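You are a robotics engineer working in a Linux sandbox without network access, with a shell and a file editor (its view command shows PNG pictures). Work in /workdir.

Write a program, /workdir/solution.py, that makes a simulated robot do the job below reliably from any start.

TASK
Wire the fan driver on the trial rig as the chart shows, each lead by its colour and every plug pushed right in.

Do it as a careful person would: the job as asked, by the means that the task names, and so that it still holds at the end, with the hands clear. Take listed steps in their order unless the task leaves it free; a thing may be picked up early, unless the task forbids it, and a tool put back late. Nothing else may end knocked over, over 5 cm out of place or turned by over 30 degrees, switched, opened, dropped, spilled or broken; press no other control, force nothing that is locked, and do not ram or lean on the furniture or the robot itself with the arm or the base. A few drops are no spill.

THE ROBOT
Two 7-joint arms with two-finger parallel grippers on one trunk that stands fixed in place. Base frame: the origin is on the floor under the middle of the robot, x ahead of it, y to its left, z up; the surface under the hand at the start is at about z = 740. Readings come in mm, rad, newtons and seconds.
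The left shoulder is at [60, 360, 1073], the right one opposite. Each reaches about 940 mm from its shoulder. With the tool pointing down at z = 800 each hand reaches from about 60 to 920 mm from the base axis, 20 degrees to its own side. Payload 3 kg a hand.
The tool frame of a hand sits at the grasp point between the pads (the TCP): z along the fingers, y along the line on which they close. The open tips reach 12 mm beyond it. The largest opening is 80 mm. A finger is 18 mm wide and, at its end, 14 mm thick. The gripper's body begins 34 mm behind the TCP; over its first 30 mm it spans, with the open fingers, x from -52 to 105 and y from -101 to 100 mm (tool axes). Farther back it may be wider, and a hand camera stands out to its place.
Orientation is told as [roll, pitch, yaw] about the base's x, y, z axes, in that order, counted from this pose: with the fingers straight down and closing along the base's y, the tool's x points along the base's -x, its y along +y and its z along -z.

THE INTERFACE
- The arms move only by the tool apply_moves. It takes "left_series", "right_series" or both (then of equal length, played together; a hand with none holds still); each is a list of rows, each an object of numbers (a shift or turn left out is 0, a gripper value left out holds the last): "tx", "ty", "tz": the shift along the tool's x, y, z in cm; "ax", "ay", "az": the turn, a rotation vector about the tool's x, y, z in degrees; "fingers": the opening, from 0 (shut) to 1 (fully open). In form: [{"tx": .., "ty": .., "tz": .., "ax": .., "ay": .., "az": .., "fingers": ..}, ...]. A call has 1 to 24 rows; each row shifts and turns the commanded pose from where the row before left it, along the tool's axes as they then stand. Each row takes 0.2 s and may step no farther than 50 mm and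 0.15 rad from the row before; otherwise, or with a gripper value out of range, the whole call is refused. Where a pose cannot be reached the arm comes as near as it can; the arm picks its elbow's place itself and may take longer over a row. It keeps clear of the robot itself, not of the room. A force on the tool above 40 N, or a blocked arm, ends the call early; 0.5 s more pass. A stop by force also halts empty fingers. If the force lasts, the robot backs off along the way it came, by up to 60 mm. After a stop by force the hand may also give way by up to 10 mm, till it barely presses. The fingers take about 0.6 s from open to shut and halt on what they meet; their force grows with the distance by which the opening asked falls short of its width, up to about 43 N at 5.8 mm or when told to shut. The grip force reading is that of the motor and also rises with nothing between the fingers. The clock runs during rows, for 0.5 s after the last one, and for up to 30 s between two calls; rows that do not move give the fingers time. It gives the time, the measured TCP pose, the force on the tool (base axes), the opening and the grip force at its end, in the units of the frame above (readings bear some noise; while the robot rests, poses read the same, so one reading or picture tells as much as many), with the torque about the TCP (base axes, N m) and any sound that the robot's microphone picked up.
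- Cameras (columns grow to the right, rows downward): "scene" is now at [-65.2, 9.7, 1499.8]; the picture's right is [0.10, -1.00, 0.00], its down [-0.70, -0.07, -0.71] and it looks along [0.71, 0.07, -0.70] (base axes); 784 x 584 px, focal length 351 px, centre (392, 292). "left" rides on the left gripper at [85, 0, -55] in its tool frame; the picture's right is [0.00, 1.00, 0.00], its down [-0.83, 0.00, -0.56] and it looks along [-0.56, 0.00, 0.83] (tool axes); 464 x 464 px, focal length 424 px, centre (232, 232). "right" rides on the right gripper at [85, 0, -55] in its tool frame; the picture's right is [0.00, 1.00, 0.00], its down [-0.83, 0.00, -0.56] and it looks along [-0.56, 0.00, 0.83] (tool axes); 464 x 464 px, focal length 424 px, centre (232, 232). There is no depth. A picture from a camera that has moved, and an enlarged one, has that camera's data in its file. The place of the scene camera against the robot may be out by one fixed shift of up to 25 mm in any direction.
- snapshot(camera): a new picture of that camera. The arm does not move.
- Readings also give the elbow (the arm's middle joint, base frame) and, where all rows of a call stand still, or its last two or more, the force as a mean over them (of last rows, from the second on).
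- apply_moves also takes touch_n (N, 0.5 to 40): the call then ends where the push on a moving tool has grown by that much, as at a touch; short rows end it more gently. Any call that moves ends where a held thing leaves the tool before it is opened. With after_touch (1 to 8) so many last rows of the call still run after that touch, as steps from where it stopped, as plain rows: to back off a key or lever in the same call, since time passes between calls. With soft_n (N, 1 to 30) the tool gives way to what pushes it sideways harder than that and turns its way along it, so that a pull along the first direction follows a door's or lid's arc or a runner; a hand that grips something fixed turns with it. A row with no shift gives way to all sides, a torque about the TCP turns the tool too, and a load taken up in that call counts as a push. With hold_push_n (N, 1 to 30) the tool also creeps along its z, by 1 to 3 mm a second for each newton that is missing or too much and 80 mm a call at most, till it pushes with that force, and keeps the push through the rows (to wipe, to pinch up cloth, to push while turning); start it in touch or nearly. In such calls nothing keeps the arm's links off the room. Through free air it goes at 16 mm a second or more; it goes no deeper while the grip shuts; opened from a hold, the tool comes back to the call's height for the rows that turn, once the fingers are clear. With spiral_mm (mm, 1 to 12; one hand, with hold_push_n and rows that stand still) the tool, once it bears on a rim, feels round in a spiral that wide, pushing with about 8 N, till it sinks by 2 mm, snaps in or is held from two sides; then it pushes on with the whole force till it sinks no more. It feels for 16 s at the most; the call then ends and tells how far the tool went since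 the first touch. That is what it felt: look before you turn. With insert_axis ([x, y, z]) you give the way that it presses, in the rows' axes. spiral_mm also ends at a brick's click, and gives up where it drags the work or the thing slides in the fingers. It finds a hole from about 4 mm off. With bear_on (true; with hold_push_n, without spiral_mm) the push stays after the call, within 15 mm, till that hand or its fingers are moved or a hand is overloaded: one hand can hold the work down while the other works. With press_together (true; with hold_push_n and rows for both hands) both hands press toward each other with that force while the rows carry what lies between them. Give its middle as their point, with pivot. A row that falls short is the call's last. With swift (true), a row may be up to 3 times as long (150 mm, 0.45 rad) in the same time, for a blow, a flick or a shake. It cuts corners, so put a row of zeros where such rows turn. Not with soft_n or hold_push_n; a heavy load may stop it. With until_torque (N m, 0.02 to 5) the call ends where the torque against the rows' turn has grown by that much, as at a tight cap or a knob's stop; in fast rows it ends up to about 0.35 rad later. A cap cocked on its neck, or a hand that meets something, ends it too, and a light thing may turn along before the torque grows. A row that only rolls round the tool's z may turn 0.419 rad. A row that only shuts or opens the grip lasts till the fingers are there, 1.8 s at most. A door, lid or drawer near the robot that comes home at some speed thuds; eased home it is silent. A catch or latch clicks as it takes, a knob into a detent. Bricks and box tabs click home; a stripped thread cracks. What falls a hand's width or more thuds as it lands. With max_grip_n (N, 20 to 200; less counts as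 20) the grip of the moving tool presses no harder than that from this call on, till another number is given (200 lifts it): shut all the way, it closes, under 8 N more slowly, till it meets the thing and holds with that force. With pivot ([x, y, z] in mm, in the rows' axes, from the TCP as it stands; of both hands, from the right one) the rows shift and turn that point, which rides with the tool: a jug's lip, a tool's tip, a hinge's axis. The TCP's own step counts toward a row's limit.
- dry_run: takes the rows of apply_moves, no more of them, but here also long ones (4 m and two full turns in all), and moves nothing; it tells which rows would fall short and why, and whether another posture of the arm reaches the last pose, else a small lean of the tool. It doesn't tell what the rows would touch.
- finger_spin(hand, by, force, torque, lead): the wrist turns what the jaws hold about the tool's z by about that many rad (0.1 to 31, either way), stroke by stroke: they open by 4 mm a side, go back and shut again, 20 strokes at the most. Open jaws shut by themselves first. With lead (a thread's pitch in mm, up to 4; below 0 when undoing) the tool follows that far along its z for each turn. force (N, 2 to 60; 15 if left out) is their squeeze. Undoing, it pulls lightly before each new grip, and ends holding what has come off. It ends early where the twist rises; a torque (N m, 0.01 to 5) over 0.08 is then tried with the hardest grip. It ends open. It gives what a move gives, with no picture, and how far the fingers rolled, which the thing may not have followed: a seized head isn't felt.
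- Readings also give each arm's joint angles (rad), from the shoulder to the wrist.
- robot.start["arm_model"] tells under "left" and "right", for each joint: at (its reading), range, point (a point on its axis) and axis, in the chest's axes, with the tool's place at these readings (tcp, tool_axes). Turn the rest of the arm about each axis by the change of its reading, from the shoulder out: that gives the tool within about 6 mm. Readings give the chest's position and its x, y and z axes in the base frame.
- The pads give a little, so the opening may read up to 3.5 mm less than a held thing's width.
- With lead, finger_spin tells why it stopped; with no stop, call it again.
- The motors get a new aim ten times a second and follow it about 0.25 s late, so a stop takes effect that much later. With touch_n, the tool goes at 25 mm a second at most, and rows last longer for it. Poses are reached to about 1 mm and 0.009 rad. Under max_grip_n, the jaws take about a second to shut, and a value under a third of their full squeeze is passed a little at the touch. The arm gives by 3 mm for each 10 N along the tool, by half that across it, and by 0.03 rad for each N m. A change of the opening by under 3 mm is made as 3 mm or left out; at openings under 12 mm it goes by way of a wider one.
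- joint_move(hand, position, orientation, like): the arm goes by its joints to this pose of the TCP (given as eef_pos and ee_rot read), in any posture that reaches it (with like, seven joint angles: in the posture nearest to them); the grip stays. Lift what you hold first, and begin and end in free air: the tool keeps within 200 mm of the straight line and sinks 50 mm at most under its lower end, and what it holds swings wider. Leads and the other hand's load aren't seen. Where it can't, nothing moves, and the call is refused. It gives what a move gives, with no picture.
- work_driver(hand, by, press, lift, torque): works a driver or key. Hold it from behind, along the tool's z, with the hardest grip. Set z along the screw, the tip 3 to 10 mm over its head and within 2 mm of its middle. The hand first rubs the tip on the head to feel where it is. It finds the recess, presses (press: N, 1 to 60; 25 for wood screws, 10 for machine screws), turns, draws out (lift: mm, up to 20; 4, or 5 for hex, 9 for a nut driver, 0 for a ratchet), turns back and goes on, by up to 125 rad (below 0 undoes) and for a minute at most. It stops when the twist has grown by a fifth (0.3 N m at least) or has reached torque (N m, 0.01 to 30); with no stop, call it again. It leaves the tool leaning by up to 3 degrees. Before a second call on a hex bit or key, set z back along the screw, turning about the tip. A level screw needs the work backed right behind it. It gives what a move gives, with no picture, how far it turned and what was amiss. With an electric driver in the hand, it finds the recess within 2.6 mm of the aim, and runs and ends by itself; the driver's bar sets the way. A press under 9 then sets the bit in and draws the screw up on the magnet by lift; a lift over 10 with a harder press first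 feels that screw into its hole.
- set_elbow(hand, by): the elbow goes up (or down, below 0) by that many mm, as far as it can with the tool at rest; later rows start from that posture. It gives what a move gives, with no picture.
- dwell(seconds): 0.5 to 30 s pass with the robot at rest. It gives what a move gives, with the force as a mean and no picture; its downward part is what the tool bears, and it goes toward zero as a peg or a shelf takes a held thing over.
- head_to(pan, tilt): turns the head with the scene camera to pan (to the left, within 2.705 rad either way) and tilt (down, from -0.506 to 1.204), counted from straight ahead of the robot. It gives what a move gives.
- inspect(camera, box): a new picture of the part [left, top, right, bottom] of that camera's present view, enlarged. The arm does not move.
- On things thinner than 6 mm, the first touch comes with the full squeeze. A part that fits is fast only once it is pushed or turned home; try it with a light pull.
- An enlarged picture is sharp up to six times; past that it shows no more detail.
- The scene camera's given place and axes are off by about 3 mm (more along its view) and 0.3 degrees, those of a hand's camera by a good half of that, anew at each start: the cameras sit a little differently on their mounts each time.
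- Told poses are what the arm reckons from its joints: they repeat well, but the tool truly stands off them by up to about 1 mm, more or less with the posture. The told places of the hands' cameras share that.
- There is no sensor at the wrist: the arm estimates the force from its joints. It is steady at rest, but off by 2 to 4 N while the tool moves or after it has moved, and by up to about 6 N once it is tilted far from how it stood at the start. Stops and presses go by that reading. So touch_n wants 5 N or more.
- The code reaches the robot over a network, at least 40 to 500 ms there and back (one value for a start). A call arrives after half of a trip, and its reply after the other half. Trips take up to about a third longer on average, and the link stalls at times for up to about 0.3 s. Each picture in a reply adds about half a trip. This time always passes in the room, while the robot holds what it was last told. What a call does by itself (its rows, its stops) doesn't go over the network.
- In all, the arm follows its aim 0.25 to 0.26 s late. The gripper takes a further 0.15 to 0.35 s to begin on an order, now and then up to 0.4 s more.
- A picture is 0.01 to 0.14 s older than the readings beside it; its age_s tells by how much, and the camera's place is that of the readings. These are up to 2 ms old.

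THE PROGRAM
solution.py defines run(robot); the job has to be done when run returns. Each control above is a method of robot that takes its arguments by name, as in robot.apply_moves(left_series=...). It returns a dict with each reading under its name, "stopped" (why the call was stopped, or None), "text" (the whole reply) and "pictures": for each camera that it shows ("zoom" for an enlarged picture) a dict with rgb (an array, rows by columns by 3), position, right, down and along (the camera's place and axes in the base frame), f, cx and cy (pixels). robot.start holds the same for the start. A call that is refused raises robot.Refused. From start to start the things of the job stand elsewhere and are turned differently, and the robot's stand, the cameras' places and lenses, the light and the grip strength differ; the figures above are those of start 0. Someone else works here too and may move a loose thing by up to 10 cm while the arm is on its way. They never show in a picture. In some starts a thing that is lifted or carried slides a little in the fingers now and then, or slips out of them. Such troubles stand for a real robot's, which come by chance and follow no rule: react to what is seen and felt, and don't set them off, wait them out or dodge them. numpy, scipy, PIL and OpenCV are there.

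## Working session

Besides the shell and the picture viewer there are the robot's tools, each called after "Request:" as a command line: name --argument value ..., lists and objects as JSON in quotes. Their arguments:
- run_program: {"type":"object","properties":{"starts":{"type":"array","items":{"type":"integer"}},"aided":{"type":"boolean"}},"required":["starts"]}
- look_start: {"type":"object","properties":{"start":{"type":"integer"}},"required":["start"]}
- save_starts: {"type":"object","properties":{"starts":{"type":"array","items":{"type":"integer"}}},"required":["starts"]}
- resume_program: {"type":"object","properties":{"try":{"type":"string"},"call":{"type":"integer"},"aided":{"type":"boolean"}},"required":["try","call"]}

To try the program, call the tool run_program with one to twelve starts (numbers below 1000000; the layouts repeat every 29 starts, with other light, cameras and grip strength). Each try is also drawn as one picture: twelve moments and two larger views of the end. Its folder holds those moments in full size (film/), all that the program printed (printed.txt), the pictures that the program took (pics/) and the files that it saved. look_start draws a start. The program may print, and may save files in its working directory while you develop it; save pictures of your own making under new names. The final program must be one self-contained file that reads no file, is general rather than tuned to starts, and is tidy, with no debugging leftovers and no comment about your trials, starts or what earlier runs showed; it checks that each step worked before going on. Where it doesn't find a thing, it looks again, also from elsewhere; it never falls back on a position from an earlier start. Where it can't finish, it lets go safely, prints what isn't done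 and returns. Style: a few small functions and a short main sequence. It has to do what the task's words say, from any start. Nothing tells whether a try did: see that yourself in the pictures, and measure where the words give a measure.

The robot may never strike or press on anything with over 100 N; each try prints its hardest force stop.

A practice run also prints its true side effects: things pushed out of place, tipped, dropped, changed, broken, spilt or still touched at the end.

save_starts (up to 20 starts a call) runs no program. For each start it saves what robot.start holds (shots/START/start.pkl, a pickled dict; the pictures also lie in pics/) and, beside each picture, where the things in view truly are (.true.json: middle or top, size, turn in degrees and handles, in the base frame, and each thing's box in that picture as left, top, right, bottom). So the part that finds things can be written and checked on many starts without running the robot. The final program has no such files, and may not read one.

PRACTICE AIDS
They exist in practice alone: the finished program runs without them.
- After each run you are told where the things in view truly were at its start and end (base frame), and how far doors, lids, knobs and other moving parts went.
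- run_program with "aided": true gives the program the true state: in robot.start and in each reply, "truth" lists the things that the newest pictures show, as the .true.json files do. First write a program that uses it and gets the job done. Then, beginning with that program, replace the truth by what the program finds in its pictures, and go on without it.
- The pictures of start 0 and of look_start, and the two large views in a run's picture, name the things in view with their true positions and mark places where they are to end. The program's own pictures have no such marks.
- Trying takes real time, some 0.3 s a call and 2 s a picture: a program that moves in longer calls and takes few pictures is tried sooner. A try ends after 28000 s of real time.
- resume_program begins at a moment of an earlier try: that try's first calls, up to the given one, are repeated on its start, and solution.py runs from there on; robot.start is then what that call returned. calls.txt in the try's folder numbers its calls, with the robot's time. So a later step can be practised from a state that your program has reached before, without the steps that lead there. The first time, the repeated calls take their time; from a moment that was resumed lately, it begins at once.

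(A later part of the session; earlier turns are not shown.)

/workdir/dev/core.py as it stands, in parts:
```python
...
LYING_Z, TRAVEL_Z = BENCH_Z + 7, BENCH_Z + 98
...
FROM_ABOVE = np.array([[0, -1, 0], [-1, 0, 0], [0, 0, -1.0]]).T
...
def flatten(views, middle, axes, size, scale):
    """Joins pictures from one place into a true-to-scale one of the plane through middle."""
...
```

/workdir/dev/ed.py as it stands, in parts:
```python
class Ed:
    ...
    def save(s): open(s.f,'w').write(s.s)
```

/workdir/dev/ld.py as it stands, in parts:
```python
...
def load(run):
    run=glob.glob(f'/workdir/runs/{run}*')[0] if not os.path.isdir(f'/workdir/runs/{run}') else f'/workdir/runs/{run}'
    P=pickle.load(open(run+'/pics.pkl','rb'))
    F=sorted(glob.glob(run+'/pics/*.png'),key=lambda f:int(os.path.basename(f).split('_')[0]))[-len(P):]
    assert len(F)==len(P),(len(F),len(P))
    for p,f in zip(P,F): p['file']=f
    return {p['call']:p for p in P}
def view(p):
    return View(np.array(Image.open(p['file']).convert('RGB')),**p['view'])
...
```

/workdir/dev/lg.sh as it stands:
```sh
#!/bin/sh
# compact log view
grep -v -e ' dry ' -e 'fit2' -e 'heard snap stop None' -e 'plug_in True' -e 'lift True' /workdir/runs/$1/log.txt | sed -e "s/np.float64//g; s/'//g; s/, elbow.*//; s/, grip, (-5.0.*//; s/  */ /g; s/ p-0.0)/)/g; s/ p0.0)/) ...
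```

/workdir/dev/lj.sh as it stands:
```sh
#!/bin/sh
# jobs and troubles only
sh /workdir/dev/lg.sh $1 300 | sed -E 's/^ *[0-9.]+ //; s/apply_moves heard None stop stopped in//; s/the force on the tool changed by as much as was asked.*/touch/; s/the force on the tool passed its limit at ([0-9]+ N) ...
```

Request:
run_program --starts '[30,32,41,59,64,44,46,39,50,51,37,63]' --aided true

```text
start 30: the program ran to its end; ended at 512 s after 377 calls; force stops 0; side effects: none; picture: runs/029_start30/film.png
truly, at the start (base frame, mm): red lead middle [639.0, 73.0, 743.0]; red plug middle [639.0, 329.0, 747.0], turned 180.0 degrees; red plug middle [640.0, -183.0, 747.0], turned 1.0 degrees; blue lead middle [727.0, -136.0, 743.0]; blue plug middle [731.0, 80.0, 747.0], turned 170.0 degrees; blue plug middle [723.0, -353.0, 747.0], turned 4.0 degrees; green lead middle [549.0, 3.0, 743.0]; green plug middle [604.0, 247.0, 747.0], turned 166.0 degrees; green plug middle [488.0, -238.0, 747.0], turned -12.0 degrees; yellow lead middle [524.0, -80.0, 743.0]; yellow plug middle [517.0, 222.0, 747.0], turned 1.0 degrees; yellow plug middle [534.0, -381.0, 747.0], turned -179.0 degrees
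truly, at the end (base frame, mm): red lead middle [648.0, 132.0, 752.0]; red plug middle [746.0, 305.0, 774.0], turned 86.0 degrees; red plug middle [746.0, 27.0, 774.0], turned -85.0 degrees; blue lead middle [643.0, -91.0, 754.0]; blue plug middle [746.0, -27.0, 774.0], turned 88.0 degrees; blue plug middle [746.0, -190.0, 774.0], turned 99.0 degrees; green lead middle [631.0, 51.0, 753.0]; green plug middle [746.0, 185.0, 774.0], turned 81.0 degrees; green plug middle [746.0, -81.0, 774.0], turned 96.0 degrees; yellow lead middle [622.0, -115.0, 753.0]; yellow plug middle [746.0, 81.0, 774.0], turned -88.0 degrees; yellow plug middle [746.0, -310.0, 774.0], turned -94.0 degrees
jobs 11 laid 3 takefail 0 press 0 noclick 0 pins 0 drags 0 pulls 0 closefail 0 infail 0 stops 0 clock 512 real 734

start 32: the program ran to its end; ended at 939 s after 533 calls; force stops 1, the hardest at 48 N; side effects: none; picture: runs/029_start32/film.png
truly, at the start (base frame, mm): red lead middle [609.0, -108.0, 743.0]; red plug middle [508.0, 107.0, 747.0], turned 40.0 degrees; red plug middle [613.0, -360.0, 747.0], turned 176.0 degrees; blue lead middle [549.0, 67.0, 744.0]; blue plug middle [543.0, 284.0, 747.0], turned 1.0 degrees; blue plug middle [536.0, -148.0, 747.0], turned 176.0 degrees; green lead middle [643.0, 107.0, 743.0]; green plug middle [647.0, 359.0, 747.0], turned 178.0 degrees; green plug middle [639.0, -144.0, 747.0], turned -1.0 degrees; yellow lead middle [498.0, 69.0, 743.0]; yellow plug middle [580.0, 351.0, 747.0], turned -18.0 degrees; yellow plug middle [475.0, -225.0, 747.0], turned 168.0 degrees
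truly, at the end (base frame, mm): red lead middle [624.0, 117.0, 764.0]; red plug middle [696.0, 304.0, 774.0], turned 91.0 degrees; red plug middle [696.0, 27.0, 774.0], turned 87.0 degrees; blue lead middle [623.0, -49.0, 777.0]; blue plug middle [696.0, -26.0, 774.0], turned -92.0 degrees; blue plug middle [695.0, -189.0, 774.0], turned -93.0 degrees; green lead middle [589.0, 54.0, 762.0]; green plug middle [696.0, 185.0, 774.0], turned -83.0 degrees; green plug middle [696.0, -81.0, 774.0], turned -92.0 degrees; yellow lead middle [573.0, -117.0, 753.0]; yellow plug middle [696.0, 81.0, 774.0], turned 91.0 degrees; yellow plug middle [696.0, -310.0, 774.0], turned 90.0 degrees
jobs 20 laid 6 takefail 0 press 0 noclick 0 pins 0 drags 5 pulls 0 closefail 1 infail 1 stops 3 clock 937 real 1539

start 41: the program ran to its end; ended at 716 s after 478 calls; force stops 0; side effects: none; picture: runs/029_start41/film.png
truly, at the start (base frame, mm): red lead middle [657.0, 122.0, 743.0]; red plug middle [644.0, 378.0, 747.0], turned -177.0 degrees; red plug middle [672.0, -134.0, 747.0], turned 4.0 degrees; blue lead middle [555.0, -83.0, 743.0]; blue plug middle [570.0, 133.0, 747.0], turned 168.0 degrees; blue plug middle [539.0, -298.0, 747.0], turned 1.0 degrees; green lead middle [635.0, -87.0, 743.0]; green plug middle [666.0, 163.0, 748.0], turned -17.0 degrees; green plug middle [605.0, -336.0, 747.0], turned 173.0 degrees; yellow lead middle [515.0, 28.0, 743.0]; yellow plug middle [550.0, 327.0, 747.0], turned -6.0 degrees; yellow plug middle [477.0, -271.0, 747.0], turned 172.0 degrees
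truly, at the end (base frame, mm): red lead middle [578.0, 163.0, 755.0]; red plug middle [696.0, 304.0, 774.0], turned -83.0 degrees; red plug middle [696.0, 27.0, 774.0], turned 90.0 degrees; blue lead middle [591.0, -96.0, 754.0]; blue plug middle [696.0, -27.0, 774.0], turned -89.0 degrees; blue plug middle [696.0, -190.0, 774.0], turned 101.0 degrees; green lead middle [623.0, 33.0, 757.0]; green plug middle [696.0, 185.0, 774.0], turned -82.0 degrees; green plug middle [696.0, -81.0, 774.0], turned -94.0 degrees; yellow lead middle [590.0, -105.0, 750.0]; yellow plug middle [696.0, 81.0, 774.0], turned -90.0 degrees; yellow plug middle [696.0, -310.0, 774.0], turned 161.0 degrees
jobs 15 laid 5 takefail 1 press 0 noclick 0 pins 0 drags 1 pulls 0 closefail 0 infail 0 stops 2 clock 716 real 1130

start 59: the program ran to its end; ended at 489 s after 363 calls; force stops 0; side effects: none; picture: runs/029_start59/film.png
truly, at the start (base frame, mm): red lead middle [639.0, 73.0, 743.0]; red plug middle [639.0, 329.0, 747.0], turned 180.0 degrees; red plug middle [640.0, -183.0, 747.0], turned 1.0 degrees; blue lead middle [727.0, -136.0, 743.0]; blue plug middle [731.0, 80.0, 747.0], turned 170.0 degrees; blue plug middle [723.0, -353.0, 747.0], turned 4.0 degrees; green lead middle [549.0, 3.0, 743.0]; green plug middle [604.0, 247.0, 747.0], turned 166.0 degrees; green plug middle [488.0, -238.0, 747.0], turned -12.0 degrees; yellow lead middle [524.0, -80.0, 743.0]; yellow plug middle [517.0, 222.0, 747.0], turned 1.0 degrees; yellow plug middle [534.0, -381.0, 747.0], turned -179.0 degrees
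truly, at the end (base frame, mm): red lead middle [649.0, 133.0, 752.0]; red plug middle [746.0, 305.0, 774.0], turned 83.0 degrees; red plug middle [746.0, 27.0, 774.0], turned 48.0 degrees; blue lead middle [645.0, -86.0, 754.0]; blue plug middle [746.0, -27.0, 774.0], turned 88.0 degrees; blue plug middle [746.0, -190.0, 774.0], turned 96.0 degrees; green lead middle [638.0, 80.0, 755.0]; green plug middle [746.0, 185.0, 774.0], turned -55.0 degrees; green plug middle [746.0, -81.0, 774.0], turned 93.0 degrees; yellow lead middle [622.0, -117.0, 754.0]; yellow plug middle [746.0, 81.0, 774.0], turned -87.0 degrees; yellow plug middle [746.0, -310.0, 774.0], turned -85.0 degrees
jobs 10 laid 2 takefail 0 press 0 noclick 0 pins 0 drags 0 pulls 0 closefail 0 infail 0 stops 0 clock 489 real 724

start 64: the program ran to its end; ended at 703 s after 459 calls; force stops 0; side effects: none; picture: runs/029_start64/film.png
truly, at the start (base frame, mm): red lead middle [718.0, 7.0, 743.0]; red plug middle [715.0, 264.0, 747.0], turned -180.0 degrees; red plug middle [726.0, -249.0, 747.0], turned 2.0 degrees; blue lead middle [704.0, -58.0, 743.0]; blue plug middle [727.0, 157.0, 747.0], turned 153.0 degrees; blue plug middle [680.0, -273.0, 747.0], turned 1.0 degrees; green lead middle [624.0, 156.0, 743.0]; green plug middle [656.0, 405.0, 747.0], turned 172.0 degrees; green plug middle [594.0, -94.0, 747.0], turned -7.0 degrees; yellow lead middle [553.0, -64.0, 743.0]; yellow plug middle [487.0, 230.0, 747.0], turned 13.0 degrees; yellow plug middle [616.0, -358.0, 747.0], turned -168.0 degrees
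truly, at the end (base frame, mm): red lead middle [653.0, 180.0, 759.0]; red plug middle [746.0, 354.0, 773.0], turned 117.0 degrees; red plug middle [746.0, 77.0, 774.0], turned 89.0 degrees; blue lead middle [655.0, -22.0, 758.0]; blue plug middle [746.0, 23.0, 774.0], turned 90.0 degrees; blue plug middle [746.0, -139.0, 774.0], turned 87.0 degrees; green lead middle [634.0, 100.0, 753.0]; green plug middle [746.0, 235.0, 774.0], turned -90.0 degrees; green plug middle [746.0, -31.0, 774.0], turned 103.0 degrees; yellow lead middle [625.0, -75.0, 752.0]; yellow plug middle [746.0, 131.0, 774.0], turned -82.0 degrees; yellow plug middle [746.0, -260.0, 774.0], turned 92.0 degrees
jobs 15 laid 7 takefail 0 press 0 noclick 0 pins 0 drags 0 pulls 0 closefail 0 infail 0 stops 0 clock 702 real 1079

start 44: the program ran to its end; ended at 855 s after 451 calls; force stops 0; side effects: none; picture: runs/029_start44/film.png
truly, at the start (base frame, mm): red lead middle [719.0, 4.0, 743.0]; red plug middle [695.0, 256.0, 747.0], turned -173.0 degrees; red plug middle [688.0, -245.0, 747.0], turned -8.0 degrees; blue lead middle [710.0, -139.0, 743.0]; blue plug middle [644.0, 65.0, 747.0], turned 58.0 degrees; blue plug middle [737.0, -353.0, 747.0], turned 175.0 degrees; green lead middle [635.0, -74.0, 743.0]; green plug middle [607.0, 176.0, 747.0], turned -18.0 degrees; green plug middle [660.0, -324.0, 747.0], turned 16.0 degrees; yellow lead middle [589.0, -8.0, 743.0]; yellow plug middle [634.0, 290.0, 747.0], turned -8.0 degrees; yellow plug middle [543.0, -305.0, 747.0], turned 171.0 degrees
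truly, at the end (base frame, mm): red lead middle [641.0, 146.0, 752.0]; red plug middle [746.0, 305.0, 774.0], turned 88.0 degrees; red plug middle [746.0, 27.0, 774.0], turned -86.0 degrees; blue lead middle [648.0, -82.0, 753.0]; blue plug middle [746.0, -27.0, 773.0], turned 76.0 degrees; blue plug middle [746.0, -190.0, 774.0], turned 107.0 degrees; green lead middle [644.0, 44.0, 754.0]; green plug middle [746.0, 185.0, 774.0], turned -89.0 degrees; green plug middle [746.0, -81.0, 774.0], turned -91.0 degrees; yellow lead middle [632.0, -100.0, 750.0]; yellow plug middle [746.0, 81.0, 774.0], turned 69.0 degrees; yellow plug middle [746.0, -310.0, 774.0], turned 96.0 degrees
jobs 14 laid 6 takefail 0 press 0 noclick 0 pins 0 drags 0 pulls 0 closefail 0 infail 0 stops 0 clock 853 real 1167

start 46: the program ran to its end; ended at 1108 s after 625 calls; force stops 0; side effects: none; picture: runs/029_start46/film.png
truly, at the start (base frame, mm): red lead middle [655.0, 78.0, 743.0]; red plug middle [641.0, 334.0, 747.0], turned -178.0 degrees; red plug middle [670.0, -177.0, 747.0], turned 4.0 degrees; blue lead middle [643.0, -89.0, 743.0]; blue plug middle [666.0, 126.0, 747.0], turned -21.0 degrees; blue plug middle [623.0, -305.0, 747.0], turned 175.0 degrees; green lead middle [632.0, 175.0, 744.0]; green plug middle [674.0, 423.0, 747.0], turned 173.0 degrees; green plug middle [610.0, -74.0, 747.0], turned 2.0 degrees; yellow lead middle [540.0, 159.0, 743.0]; yellow plug middle [481.0, 454.0, 747.0], turned 12.0 degrees; yellow plug middle [597.0, -137.0, 747.0], turned -168.0 degrees
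truly, at the end (base frame, mm): red lead middle [604.0, 184.0, 757.0]; red plug middle [696.0, 355.0, 774.0], turned 86.0 degrees; red plug middle [696.0, 76.0, 775.0], turned -85.0 degrees; blue lead middle [598.0, -27.0, 755.0]; blue plug middle [696.0, 23.0, 774.0], turned -87.0 degrees; blue plug middle [696.0, -140.0, 774.0], turned -92.0 degrees; green lead middle [581.0, 106.0, 753.0]; green plug middle [696.0, 235.0, 774.0], turned -85.0 degrees; green plug middle [696.0, -31.0, 774.0], turned -96.0 degrees; yellow lead middle [579.0, -47.0, 751.0]; yellow plug middle [696.0, 131.0, 774.0], turned -85.0 degrees; yellow plug middle [696.0, -260.0, 774.0], turned -91.0 degrees
jobs 17 laid 9 takefail 0 press 2 noclick 3 pins 0 drags 0 pulls 0 closefail 0 infail 1 stops 0 clock 1106 real 1492

start 39: the program ran to its end; ended at 636 s after 430 calls; force stops 0; side effects: none; picture: runs/029_start39/film.png
truly, at the start (base frame, mm): red lead middle [697.0, 46.0, 743.0]; red plug middle [671.0, 301.0, 747.0], turned -175.0 degrees; red plug middle [725.0, -208.0, 747.0], turned 7.0 degrees; blue lead middle [666.0, 95.0, 743.0]; blue plug middle [613.0, 304.0, 747.0], turned -166.0 degrees; blue plug middle [723.0, -114.0, 747.0], turned 9.0 degrees; green lead middle [570.0, 24.0, 743.0]; green plug middle [571.0, 275.0, 747.0], turned 179.0 degrees; green plug middle [569.0, -227.0, 747.0], turned 0.0 degrees; yellow lead middle [541.0, 154.0, 743.0]; yellow plug middle [537.0, 455.0, 747.0], turned 1.0 degrees; yellow plug middle [543.0, -147.0, 747.0], turned 180.0 degrees
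truly, at the end (base frame, mm): red lead middle [673.0, 176.0, 759.0]; red plug middle [746.0, 355.0, 774.0], turned -90.0 degrees; red plug middle [746.0, 77.0, 774.0], turned 86.0 degrees; blue lead middle [680.0, -20.0, 755.0]; blue plug middle [746.0, 23.0, 774.0], turned 114.0 degrees; blue plug middle [746.0, -140.0, 774.0], turned 89.0 degrees; green lead middle [630.0, 100.0, 753.0]; green plug middle [746.0, 235.0, 774.0], turned 81.0 degrees; green plug middle [746.0, -31.0, 774.0], turned -106.0 degrees; yellow lead middle [624.0, -57.0, 753.0]; yellow plug middle [746.0, 131.0, 774.0], turned -72.0 degrees; yellow plug middle [746.0, -260.0, 773.0], turned -107.0 degrees
jobs 13 laid 5 takefail 0 press 0 noclick 0 pins 0 drags 0 pulls 0 closefail 0 infail 0 stops 1 clock 635 real 884

start 50: the program ran to its end; ended at 655 s after 449 calls; force stops 0; side effects: none; picture: runs/029_start50/film.png
truly, at the start (base frame, mm): red lead middle [689.0, -16.0, 743.0]; red plug middle [678.0, 239.0, 747.0], turned 178.0 degrees; red plug middle [706.0, -272.0, 747.0], turned 5.0 degrees; blue lead middle [669.0, 58.0, 743.0]; blue plug middle [664.0, 271.0, 747.0], turned -8.0 degrees; blue plug middle [717.0, -152.0, 747.0], turned -146.0 degrees; green lead middle [597.0, 134.0, 743.0]; green plug middle [622.0, 385.0, 747.0], turned 174.0 degrees; green plug middle [575.0, -116.0, 747.0], turned -5.0 degrees; yellow lead middle [510.0, 37.0, 743.0]; yellow plug middle [484.0, 338.0, 747.0], turned 5.0 degrees; yellow plug middle [534.0, -263.0, 747.0], turned -176.0 degrees
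truly, at the end (base frame, mm): red lead middle [642.0, 189.0, 755.0]; red plug middle [746.0, 355.0, 774.0], turned 91.0 degrees; red plug middle [746.0, 77.0, 774.0], turned 90.0 degrees; blue lead middle [658.0, -17.0, 754.0]; blue plug middle [746.0, 23.0, 774.0], turned 88.0 degrees; blue plug middle [746.0, -140.0, 774.0], turned -91.0 degrees; green lead middle [643.0, 122.0, 752.0]; green plug middle [746.0, 235.0, 773.0], turned 81.0 degrees; green plug middle [746.0, -31.0, 774.0], turned 94.0 degrees; yellow lead middle [639.0, -61.0, 753.0]; yellow plug middle [746.0, 131.0, 774.0], turned -89.0 degrees; yellow plug middle [746.0, -260.0, 774.0], turned -95.0 degrees
jobs 15 laid 5 takefail 0 press 0 noclick 0 pins 0 drags 2 pulls 0 closefail 0 infail 0 stops 1 clock 654 real 979

start 51: the program ran to its end; ended at 849 s after 532 calls; force stops 1, the hardest at 40 N; side effects: none; picture: runs/029_start51/film.png
truly, at the start (base frame, mm): red lead middle [652.0, 213.0, 744.0]; red plug middle [658.0, 469.0, 747.0], turned 178.0 degrees; red plug middle [660.0, -43.0, 747.0], turned 1.0 degrees; blue lead middle [627.0, -71.0, 743.0]; blue plug middle [675.0, 139.0, 747.0], turned -9.0 degrees; blue plug middle [566.0, -278.0, 747.0], turned 163.0 degrees; green lead middle [581.0, 40.0, 743.0]; green plug middle [536.0, 286.0, 747.0], turned -170.0 degrees; green plug middle [649.0, -199.0, 747.0], turned 25.0 degrees; yellow lead middle [566.0, 123.0, 743.0]; yellow plug middle [570.0, 424.0, 747.0], turned 0.0 degrees; yellow plug middle [559.0, -178.0, 747.0], turned 179.0 degrees
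truly, at the end (base frame, mm): red lead middle [578.0, 267.0, 754.0]; red plug middle [696.0, 405.0, 774.0], turned -81.0 degrees; red plug middle [696.0, 127.0, 774.0], turned -94.0 degrees; blue lead middle [602.0, 17.0, 768.0]; blue plug middle [696.0, 73.0, 774.0], turned 90.0 degrees; blue plug middle [696.0, -90.0, 774.0], turned 89.0 degrees; green lead middle [583.0, 139.0, 753.0]; green plug middle [696.0, 285.0, 774.0], turned 89.0 degrees; green plug middle [696.0, 19.0, 774.0], turned 93.0 degrees; yellow lead middle [602.0, 16.0, 754.0]; yellow plug middle [696.0, 181.0, 774.0], turned -81.0 degrees; yellow plug middle [696.0, -210.0, 774.0], turned -91.0 degrees
jobs 18 laid 8 takefail 0 press 0 noclick 0 pins 0 drags 1 pulls 0 closefail 0 infail 0 stops 3 clock 848 real 1233

start 37: the program ran to its end; ended at 587 s after 403 calls; force stops 0; side effects: none; picture: runs/029_start37/film.png
truly, at the start (base frame, mm): red lead middle [633.0, 38.0, 743.0]; red plug middle [618.0, 290.0, 747.0], turned 171.0 degrees; red plug middle [651.0, -215.0, 747.0], turned 5.0 degrees; blue lead middle [613.0, 22.0, 743.0]; blue plug middle [657.0, 233.0, 747.0], turned 104.0 degrees; blue plug middle [566.0, -190.0, 747.0], turned 152.0 degrees; green lead middle [553.0, 173.0, 743.0]; green plug middle [589.0, 422.0, 747.0], turned 171.0 degrees; green plug middle [519.0, -76.0, 747.0], turned -7.0 degrees; yellow lead middle [455.0, -13.0, 743.0]; yellow plug middle [476.0, 288.0, 747.0], turned -4.0 degrees; yellow plug middle [432.0, -313.0, 747.0], turned 175.0 degrees
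truly, at the end (base frame, mm): red lead middle [580.0, 257.0, 756.0]; red plug middle [696.0, 405.0, 774.0], turned -91.0 degrees; red plug middle [696.0, 127.0, 774.0], turned -91.0 degrees; blue lead middle [589.0, -8.0, 755.0]; blue plug middle [696.0, 73.0, 774.0], turned 88.0 degrees; blue plug middle [696.0, -90.0, 774.0], turned -91.0 degrees; green lead middle [580.0, 155.0, 757.0]; green plug middle [696.0, 285.0, 774.0], turned -94.0 degrees; green plug middle [696.0, 19.0, 774.0], turned 94.0 degrees; yellow lead middle [572.0, -11.0, 753.0]; yellow plug middle [696.0, 181.0, 774.0], turned -85.0 degrees; yellow plug middle [696.0, -210.0, 774.0], turned -90.0 degrees
jobs 12 laid 4 takefail 0 press 0 noclick 0 pins 0 drags 0 pulls 0 closefail 0 infail 0 stops 1 clock 587 real 842

start 63: the program ran to its end; ended at 551 s after 379 calls; force stops 0; side effects: none; picture: runs/029_start63/film.png
truly, at the start (base frame, mm): red lead middle [686.0, 110.0, 743.0]; red plug middle [642.0, 361.0, 747.0], turned -170.0 degrees; red plug middle [732.0, -142.0, 747.0], turned 11.0 degrees; blue lead middle [677.0, 59.0, 743.0]; blue plug middle [687.0, 275.0, 747.0], turned 175.0 degrees; blue plug middle [667.0, -158.0, 747.0], turned 1.0 degrees; green lead middle [519.0, 53.0, 743.0]; green plug middle [487.0, 302.0, 747.0], turned -173.0 degrees; green plug middle [555.0, -194.0, 747.0], turned 6.0 degrees; yellow lead middle [547.0, -47.0, 743.0]; yellow plug middle [598.0, 250.0, 747.0], turned -10.0 degrees; yellow plug middle [487.0, -341.0, 747.0], turned 169.0 degrees
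truly, at the end (base frame, mm): red lead middle [634.0, 251.0, 752.0]; red plug middle [746.0, 405.0, 774.0], turned 85.0 degrees; red plug middle [746.0, 127.0, 774.0], turned -91.0 degrees; blue lead middle [653.0, 30.0, 757.0]; blue plug middle [746.0, 73.0, 774.0], turned 87.0 degrees; blue plug middle [746.0, -90.0, 774.0], turned 91.0 degrees; green lead middle [645.0, 124.0, 755.0]; green plug middle [746.0, 285.0, 774.0], turned 86.0 degrees; green plug middle [746.0, 19.0, 774.0], turned 93.0 degrees; yellow lead middle [621.0, -17.0, 754.0]; yellow plug middle [746.0, 181.0, 774.0], turned -85.0 degrees; yellow plug middle [746.0, -210.0, 774.0], turned -88.0 degrees
jobs 11 laid 3 takefail 0 press 0 noclick 0 pins 0 drags 0 pulls 0 closefail 0 infail 0 stops 0 clock 550 real 822
```

```bash
cd /workdir; sh dev/lj.sh 029_start32 | cut -c1-64 | paste - - ; sh dev/lg.sh 029_start32 | tail -2 | head -1; sh dev/lg.sh 029_start46 420 | grep -B2 -e 'push (False' -e 'plug_in False' | sed -E 's/^ *[0-9.]+ //' | grep -v ' off '; python3 -c "
from PIL import Image
Image.open('runs/029_start32/film/'+sorted(__import__('os').listdir('runs/029_start32/film'))[-1]).size" ; cd dev; python3 - <<'EOF'
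from ld import *
P=load('029_start32'); cs=[k for k,p in P.items() if p['camera']=='scene'][-3:]
Image.fromarray(flatten([view(P[k]) for k in cs],(-90,0,LYING_Z),FROM_ABOVE,(700,300),1.5).rgb).save('a.png')
EOF
```

```text
c26 l green, (-62 357 y86), END1, room 30)	c39 laid (-236 312 750 y84 p0) gap 26.0
c47 r green, (-69 -132 y-89), END0, room -8)	c60 laid (-128 -102 749 y-81 p0) gap 26.0
c67 r red, (-95 -359 y-93), END0, room 99)	c80 laid (-128 -344 750 y-77 p0) gap 26.0
c88 l green, (-245 334 y75), s1, insert, room 56)	c125 l blue, (-164 283 y94), s4, insert, room 1)
c162 l yellow, (-218 34 y31), LEAD0, room 6)	c169 slid [-266. 20 774.1] gap 3.4
c176 l yellow, (-223 33 y7), LEAD0, room 8)	c183 slid [-262 31 774. ] gap 3.1
c190 l yellow, (-234 36 y2), LEAD0, room 14)	c197 slid [-260. 36 774.3] gap 3.1
c206 l yellow, (-88 19 y-19), LEAD0, room -4)	c214 slid [-215 42 773.5] gap 2.8
c223 r blue, (-174 -143 y-88), s6, insert, room 1)	c259 r green, (-99 -193 y-62), LEAD0, room 7)
c267 slid [-195 -136 774.2] gap 3.1	c275 l red, (-225 44 y123), TOP1, room -5)
c288 laid (-249 -0 751 y55 p0) gap 12.7	c295 l red, (-255 28 y84), s0, insert, room 12)
c335 r yellow, (-228 -238 y-51), s7, insert, room 19)	c371 r green, (-177 -215 y-86), s5, insert, room 40)
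c408 r red, (-170 -119 y-90), s3, insert, room 14)	c445 r yellow, (-99 8 y-62), s2, insert, room -23 COVERED)
c448 close None true [-107 9 753. ] t78	c453 r yellow, (-99 8 y-62), s2, insert, room -23 COVERED)
c463 !!  row 7 (right hand): LIMIT 48 N	c463 sight None
c463 plug_in False	c467 laid (-99 7 750 y-61 p-0) gap 13.0
c477 l yellow, (-73 85 y11), TOP0, room -9)	c490 laid (-214 25 749 y85 p0) gap 13.0
c498 l yellow, (-214 26 y68), s2, insert, room 23)	c533 JOB None
 937.2 c533 SURVEY | in 0:-0.2,-0.2 1:-0.3,0.1 2:0.4,-0.1 3:0.0,-0.5 4:-0.2,0.9 5:0.1,0.0 6:0.0,1.0 7:0.0,-0.1
c280 sight [1.8 0.9 0.1]
c280 held (-0.0 1.8 0.5 y0 p-0.9) score 1.02 true [-54.5 52.7 830. ] t90 vs [-51.8 54.3 830.7]
c302 push (False, True) [-32.9 80. 782.3] -30.3/-1,0,0 -28.3/2,-1,2 -28.2/13,-0,4 -28.1/20,3,5 -27.7/25,3,4 -27.0/28,1,1 -21.7/16,-3,3 -21.3/24,-1,5 -21.2/27,2,2 -21.2/26,-1,0 -21.4/31,1,3 -21.4/25,0,-2 -21.4/28,-1,-1 -21.4/29,1,1 -21.4/28,-1,-1 -21.4/29,-1,1 -21.5/1,-6,-6 end [-21.5 80.2 786.4]
--
c519 sight [ 7.4 -2.3 -5.2]
c519 held (0.0 0.4 -0.4 y-0 p-1.1) score 1.04 true [-52.6 42.7 831. ] t91 vs [-51.4 42.5 830.7]
c538 push (False, False) [-29.1 24.8 777.7] -29.1/15,-3,2 -29.0/22,-4,2 -29.0/30,-5,2 -28.9/29,-2,-1 -28.6/34,-3,2 -28.7/31,-0,-0 -28.3/32,-2,-2 -28.2/34,-2,1 -28.0/30,2,-3 -27.6/34,-3,1 -27.5/33,-0,1 -27.4/31,1,-2 -26.5/34,-2,3 -26.7/3,2,-2 end [-26.7 21.2 781. ]
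c557 sight None
c557 plug_in False
--
c584 sight [-0.3 -1.8 0.1]
c584 held (-0.0 0.2 0.6 y0 p0.5) score 1.01 true [-53.8 -0.3 830. ] t90 vs [-52.9 -0.2 830.7]
c602 push (False, True) [-36.3 25.1 781.7] -33.1/3,-0,-0 -30.2/4,0,1 -30.0/13,-2,3 -29.9/20,-3,3 -29.8/27,-4,3 -29.6/27,-2,-0 -28.8/30,-4,3 -27.7/27,-2,1 -23.5/23,-1,2 -20.7/22,-2,4 -17.1/21,-1,5 -13.6/20,0,7 -14.7/6,3,2 end [-14.7 24.2 793.4]
```

View /workdir/dev/a.png

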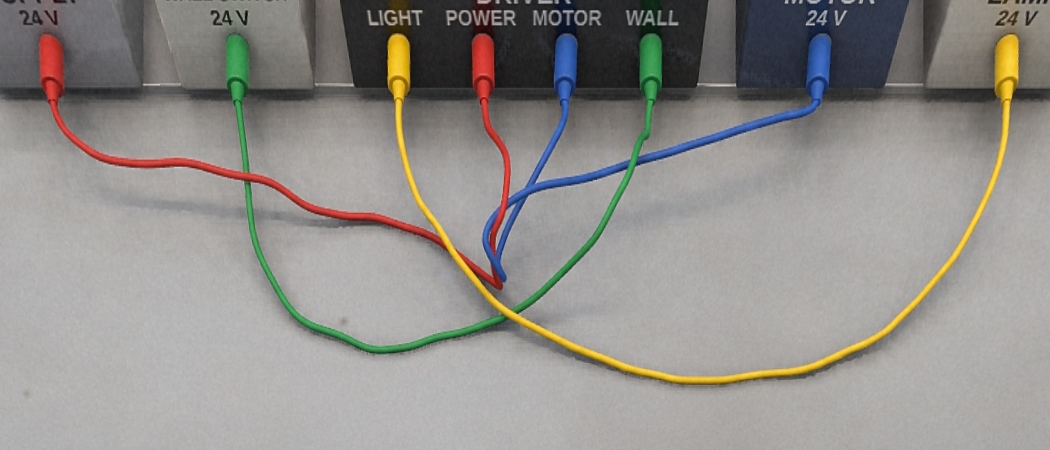

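```bash
cd /workdir; wc -l dev/core.py; sed -n 1,330p dev/core.py
```

```text
845 dev/core.py
"""Wires the fan driver on the trial rig: four coloured leads, eight plugs, as the chart shows.

Lengths are in mm and angles in degrees. Places are given in the rig's frame: x runs into
its front (0 on the face), y to the left from the driver's middle, z up from the floor.
Poses are 4 x 4 matrices; a plug's x axis runs from its boot to its pin.
"""
from collections import Counter, namedtuple
from contextlib import suppress
from itertools import permutations, product

import cv2
import numpy as np
from numpy.linalg import inv, norm
from scipy.ndimage import map_coordinates
from scipy.optimize import minimize
from scipy.spatial.transform import Rotation

BENCH_Z, BENCH_FRONT = 740.0, -305.0
LYING_Z, TRAVEL_Z = BENCH_Z + 7, BENCH_Z + 98
SOCKETS = np.array([[0, y, BENCH_Z + 34] for y in (304, 184.4, 81, 27, -27, -81, -189.7, -309.5)])
BARREL_RADIUS, HALF_BARREL = 7.0, 13.0
HUES = {'red': (-22, 22), 'yellow': (25, 70), 'green': (90, 160), 'blue': (200, 246)}
PARK = {'left': (450, 490, 1060), 'right': (450, -490, 1060)}
FROM_ABOVE = np.array([[0, -1, 0], [-1, 0, 0], [0, 0, -1.0]]).T
FROM_FRONT = np.array([[0, -1, 0], [0, 0, -1], [1, 0, 0.0]]).T
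FINGER_BOX = [112, 224, 352, 464]

Plug = namedtuple('Plug', 'colour pose')
Grip = namedtuple('Grip', 'pose opening gap force')
Bench = namedtuple('Bench', 'loose fitted cables')
Job = namedtuple('Job', 'kind hand plug grip socket')


# ---------------------------------------------------------------- geometry

def pose(place, yaw=0.0, pitch=0.0):
    matrix = np.eye(4)
    matrix[:3, :3] = Rotation.from_euler('ZY', [yaw, pitch], degrees=True).as_matrix()
    matrix[:3, 3] = place
    return matrix


def tool_pose(place, yaw=0.0, tilt=20.0):
    """The fingers point down, leaning forward by tilt."""
    return pose(place, yaw, -tilt) @ np.diag([-1.0, 1, -1, 1])


def apply(matrix, points):
    return np.asarray(points) @ matrix[:3, :3].T + matrix[:3, 3]


def yaw_of(matrix):
    return np.degrees(np.arctan2(matrix[1, 0], matrix[0, 0]))


def pitch_of(matrix):
    return -np.degrees(np.arcsin(matrix[2, 0]))


def apart(one, other):
    return norm(one[:3, 3] - other[:3, 3])


def raised(tool):
    return pose([0, 0, TRAVEL_Z - tool[2, 3]]) @ tool


def backed(tool, by):
    return tool @ pose([0, 0, -by])


def seat(socket):
    """The pose of a plug that is pushed right into the socket at this place."""
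    return pose(socket - [HALF_BARREL, 0, 0])


def meet(origins, rays):
    """The point nearest to all lines, and how far it is off the worst of them."""
    across = [np.eye(3) - np.outer(ray, ray) / (ray @ ray) for ray in rays]
    point = np.linalg.solve(sum(across), sum(a @ o for a, o in zip(across, origins)))
    return point, max(norm(a @ (point - o)) for a, o in zip(across, origins))


# A plug goes in held by the sides of its barrel. If it slides in that grip, it is pressed home
# with a finger on each side of its boot. Where the side grip has no room, the plug is first laid
# down somewhere better, taken from straight above or, close to the rig, by the ends of its barrel.
# It is drawn from under another lead by its pin, and away from the foot of the rig by its own lead.
SIDE_GRIP = Grip(tool_pose([-6.5, 0, 8.5]), 25, (11.5, 14.5), 200)
BOOT_GRIP = Grip(tool_pose([-31, 0, 7]), 25, (7, 11), 200)
TOP_GRIPS = [Grip(tool_pose([0, 0, 9.5], side, 0), 22, (11.5, 15), 30) for side in (0, 180)]
END_GRIPS = [Grip(tool_pose([0, 0, 0], side + skew, tilt) @ pose([-3, 0, -14]), 37, (23, 29), 20)
             for skew in (0, 8, -8) for tilt in (20, 28) for side in (90, -90)]
PIN_GRIPS = [Grip(tool_pose([24, 0, 9], side, 0), 16, (0.8, 15), 30) for side in (0, 180)]
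LEAD_GRIPS = [Grip(tool_pose([0, 0, 5.5], side + skew, 0), 30, (0.8, 8), 20)
              for skew in (0, 25, -25) for side in (0, 180)]


# ---------------------------------------------------------------- the robot

class View:
    """A picture with its pinhole camera; a flattened one also has a scale in px per mm."""

    def __init__(self, rgb, position, axes, f, centre, scale=None):
        self.rgb, self.position, self.axes = rgb, position, axes
        self.f, self.centre, self.scale = f, centre, scale

    def project(self, points):
        local = (np.asarray(points) - self.position) @ self.axes
        return self.centre + self.f * local[..., :2] / np.maximum(local[..., 2:], 1e-3)

    def ray(self, pixels):
        return (np.asarray(pixels) - self.centre) / self.f @ self.axes[:, :2].T + self.axes[:, 2]

    def point(self, pixels):
        return self.position + self.ray(pixels) * self.f / self.scale


class Robot:
    """The robot's controls and readings in the rig's frame."""

    def __init__(self, robot):
        self.robot, self.reply = robot, robot.start
        self.frame, self.scene = np.eye(4), None
        self.shifts = {camera: np.zeros(3) for camera in ('scene', *PARK)}
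        self.aims, self.postures = {hand: self.tool(hand) for hand in PARK}, {}

    def tool(self, hand):
        tool = pose(self.reply[hand + '_eef_pos'])
        tool[:3, :3] = Rotation.from_euler('xyz', self.reply[hand + '_ee_rot']).as_matrix()
        return inv(self.frame) @ tool @ tool_pose([0, 0, 0], tilt=0)

    def aim(self, hand):
        return inv(self.frame) @ self.aims[hand]

    def force(self, hand):
        return self.reply[hand + '_wrist_force'] @ self.frame[:3, :3]

    def holds(self, hand, grip):
        return grip.gap[0] < self.reply[hand + '_finger_gap'] < grip.gap[1]

    def rows(self, hand, goals, step, turn):
        rows, start = [], self.aim(hand)
        for goal in goals:
            change = inv(start) @ goal
            spin = Rotation.from_matrix(change[:3, :3]).as_rotvec(degrees=True)
            count = int(max(norm(change[:3, 3]) / step, norm(spin) / turn)) + 1
            for k in range(count):
                shift = Rotation.from_rotvec(-spin * k / count, degrees=True).apply(change[:3, 3])
                values = np.r_[shift / 10, spin] / count
                rows.append(dict(zip(('tx', 'ty', 'tz', 'ax', 'ay', 'az'), values.tolist())))
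            start = goal
        return rows

    def move(self, hand, *goals, step=45, opening=None, **options):
        """Goes through the poses in straight lines; False if it was stopped or fell short."""
        rows = self.rows(hand, goals, step, 8)
        if opening is not None:
            rows[0]['fingers'] = opening / 80
        for k in range(0, len(rows), 24):
            self.reply = self.robot.apply_moves(**{hand + '_series': rows[k:k + 24]}, **options)
            if self.reply['stopped']:
                break
        short = apart(self.tool(hand), goals[-1]) > 8 + 0.5 * norm(self.force(hand))
        failed = bool(self.reply['stopped']) or short
        self.aims[hand] = self.frame @ (self.tool(hand) if failed else goals[-1])
        return not failed

    def nudge(self, hand, shift, **options):
        return self.move(hand, pose(shift) @ self.aim(hand), **options)

    def settle(self):
        self.reply = self.robot.dwell(seconds=0.5)

    def true_up(self, hand, goal):
        """Goes on to a pose close by, making up for the arm's lag behind its aim."""
        self.settle()
        self.nudge(hand, goal[:3, 3] - self.tool(hand)[:3, 3])

    def reaches(self, hand, *goals):
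        rows = self.rows(hand, goals, 250, 45)
        return 'fall short' not in self.robot.dry_run(**{hand + '_series': rows})['text']

    def fingers(self, hand, opening, **options):
        rows = [{'fingers': opening / 80}]
        self.reply = self.robot.apply_moves(**{hand + '_series': rows}, **options)
        if self.reply['stopped']:
            self.aims[hand] = self.frame @ self.tool(hand)

    def park(self, hand):
        """Takes the hand, and an elbow that has wandered, out of the scene camera's way."""
        arrived = self.move(hand, inv(self.frame) @ tool_pose(PARK[hand], tilt=0))
        now = self.reply[hand + '_elbow'], self.reply[hand + '_joint angles']
        elbow, joints = self.postures.setdefault(hand, now)
        if not arrived or norm(np.subtract(now[0], elbow)) > 60:
            with suppress(self.robot.Refused):
                self.reply = self.robot.joint_move(hand=hand, position=list(PARK[hand]),
                                                   orientation=[0, 0, 0], like=list(joints))
                self.aims[hand] = self.frame @ self.tool(hand)

    def look(self, camera, box=None):
        if camera != 'scene':
            self.settle()
        if box is None:
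            picture = self.robot.snapshot(camera=camera)['pictures'][camera]
        else:
            picture = self.robot.inspect(camera=camera, box=box)['pictures']['zoom']
        position = picture['position'] + self.shifts[camera]
        axes = np.array([picture['right'], picture['down'], picture['along']]).T
        return View(picture['rgb'], apply(inv(self.frame), position), self.frame[:3, :3].T @ axes,
                    picture['f'], np.array([picture['cx'], picture['cy']]) - 0.5)

    def turn_head(self, pan, tilt):
        self.reply = self.robot.head_to(pan=pan, tilt=tilt)
        self.scene = self.look('scene'), self.frame

    def zoom(self, xs, ys, zs):
        """An enlarged scene picture of that block of space."""
        view, frame = self.scene
        corners = [(x, y, z) for x in xs for y in ys for z in zs]
        pixels = view.project(apply(inv(frame) @ self.frame, corners) - self.shifts['scene'])
        pixels = np.clip(pixels, 0, view.rgb.shape[1::-1])
        return self.look('scene', [int(v) for v in (*pixels.min(0), *pixels.max(0))])

    def bench_views(self):
        return [self.zoom((-330, 50), (y - 225, y + 225), (BENCH_Z,)) for y in (-420, 0, 420)]


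# ---------------------------------------------------------------- pictures

def flatten(views, middle, axes, size, scale):
    """Joins pictures from one place into a true-to-scale one of the plane through middle."""
    offset = (np.asarray(middle) - views[0].position) @ axes
    shape = np.multiply(size, scale).astype(int)
    flat = View(np.zeros((*shape[::-1], 3), np.uint8), views[0].position, axes, offset[2] * scale,
                shape / 2 - offset[:2] * scale, scale)
    points, best = flat.point(np.dstack(np.meshgrid(*map(np.arange, shape)))), 0
    for view in views:
        pixels = view.project(points).astype(np.float32)
        margin = np.minimum(pixels, np.subtract(view.rgb.shape[1::-1], 1) - pixels).min(2)
        flat.rgb[margin > best] = cv2.remap(view.rgb, pixels, None, cv2.INTER_LINEAR)[margin > best]
        best = np.maximum(best, margin)
    return flat


def blur(image, sigma):
    return cv2.GaussianBlur(image.astype(np.float32), (0, 0), sigma)


def sample(image, pixels):
    return map_coordinates(image, [pixels[..., 1], pixels[..., 0]], order=1)


def colour_maps(rgb):
    """How surely, from 0 to 1, each pixel has each lead's colour."""
    hue, saturation, value = cv2.split(cv2.cvtColor(blur(rgb, 0.7) / 255, cv2.COLOR_RGB2HSV))
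    strength = np.interp(saturation, [0.2, 0.37, 0.47, 0.65], [0, 0.7, 0.7, 1])
    strength *= np.clip(saturation * value / 0.08 - 0.5, 0, 1)
    return {colour: strength * ((hue - low) % 360 < high - low) for colour, (low, high) in HUES.items()}


def colour_masks(rgb):
    return {colour: strength > 0.62 for colour, strength in colour_maps(rgb).items()}


def uncovered(strength, flat):
    """A map of one colour, filled in where another lead lies across it."""
    size = int(5 * flat.scale) * 2 + 1
    disc = cv2.getStructuringElement(cv2.MORPH_ELLIPSE, (size, size))
    others = blur(sum(colour_masks(flat.rgb).values()) * (strength == 0), 1.5 * flat.scale) > 0.2
    return np.where(others, cv2.morphologyEx(strength, cv2.MORPH_CLOSE, disc), strength)


def find_holes(flat, least):
    """Dark holes in light rings: their places on the flattened plane, the clearest first."""
    grey = np.log(blur(flat.rgb.mean(2), 0.5 * flat.scale + 0.3) + 25)
    around = [cv2.warpAffine(grey, np.c_[np.eye(2), 4.6 * flat.scale * np.r_[np.cos(a), np.sin(a)]],
                             grey.shape[::-1]) for a in np.arange(8) * np.pi / 4]
    depth = np.min(around, 0) - grey
    count, labels = cv2.connectedComponents((depth > least).astype(np.uint8))
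    holes = []
    for label in range(1, count):
        rows, columns = np.nonzero(labels == label)
        weights = depth[rows, columns] - least
        holes.append((weights.sum(), flat.point(weights @ np.c_[columns, rows] / weights.sum())))
    return [place for _, place in sorted(holes, key=lambda hole: -hole[0])]


def find_sockets(flat):
    """The eight holes that are spaced like the rig's sockets, or None."""
    holes = np.array(find_holes(flat, 0.12))
    length = SOCKETS[0, 1] - SOCKETS[-1, 1]
    best, sockets = 25, None
    for left, right in permutations(holes, 2):
        if left[1] > right[1] and abs(norm(left - right) / length - 1) < 0.06:
            expected = right + np.outer(SOCKETS[:, 1] - SOCKETS[-1, 1], left - right) / length
            misses = norm(expected[:, None] - holes, axis=2)
            if np.minimum(misses.min(1), 8).sum() < best:
                best = np.minimum(misses.min(1), 8).sum()
                sockets = np.where(misses.min(1)[:, None] < 4, holes[misses.argmin(1)], expected)
    return sockets


def read_wiring(view):
    """The colours of the eight wires where they leave the chart's boxes, from left to right."""
    flat = flatten([view], (180, 0, BENCH_Z + 230), FROM_FRONT, (900, 360), 1)
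    labels = sum(k * mask for k, mask in enumerate(colour_masks(flat.rgb).values(), 1))
    votes = Counter()
    for slope in np.arange(-0.3, 0.3, 0.02):
        shear = np.array([[1, 0, 0], [slope, 1, -450 * slope]])
        for row in cv2.warpAffine(labels.astype(np.uint8), shear, (900, 360), flags=cv2.INTER_NEAREST):
            edges = np.flatnonzero(np.diff(row, prepend=0, append=0))
            wires = [row[a] for a, b in zip(edges, edges[1:]) if row[a] and 2 <= b - a <= 10]
            for k in range(len(wires) - 7):
                if sorted(wires[k:k + 8]) == [1, 1, 2, 2, 3, 3, 4, 4]:
                    votes[tuple(list(HUES)[wire - 1] for wire in wires[k:k + 8])] += 1
    ranked = votes.most_common(2) + [(None, 0)] * 2
    return ranked[0][0] if ranked[0][1] >= 2 * ranked[1][1] + 10 else None


def match(view, mask, plug_pose):
    """How well a plug in this pose explains the mask: up to 1 for its outline, 0.3 for its boot."""
    turn = np.arange(16) * np.pi / 8
    rims = [np.c_[np.full(16, x), BARREL_RADIUS * np.cos(turn), BARREL_RADIUS * np.sin(turn)]
            for x in (-HALF_BARREL, HALF_BARREL)]
    hull = cv2.convexHull(view.project(apply(plug_pose, np.vstack(rims))).astype(np.float32))[:, 0]
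    hull = np.vstack([hull, hull[:1]])
    along = np.r_[0, np.cumsum(norm(np.diff(hull, axis=0), axis=1))]
    outline = np.c_[tuple(np.interp(np.arange(64) / 64 * along[-1], along, c) for c in hull.T)]
    outward = np.multiply.outer([0.03, 0.07, 0.13, 0.22, 0.35], outline - outline.mean(0))
    boot = view.project(apply(plug_pose, [(x, y, 0) for x in (-17, -20, -23) for y in (-2, 2)]))
```

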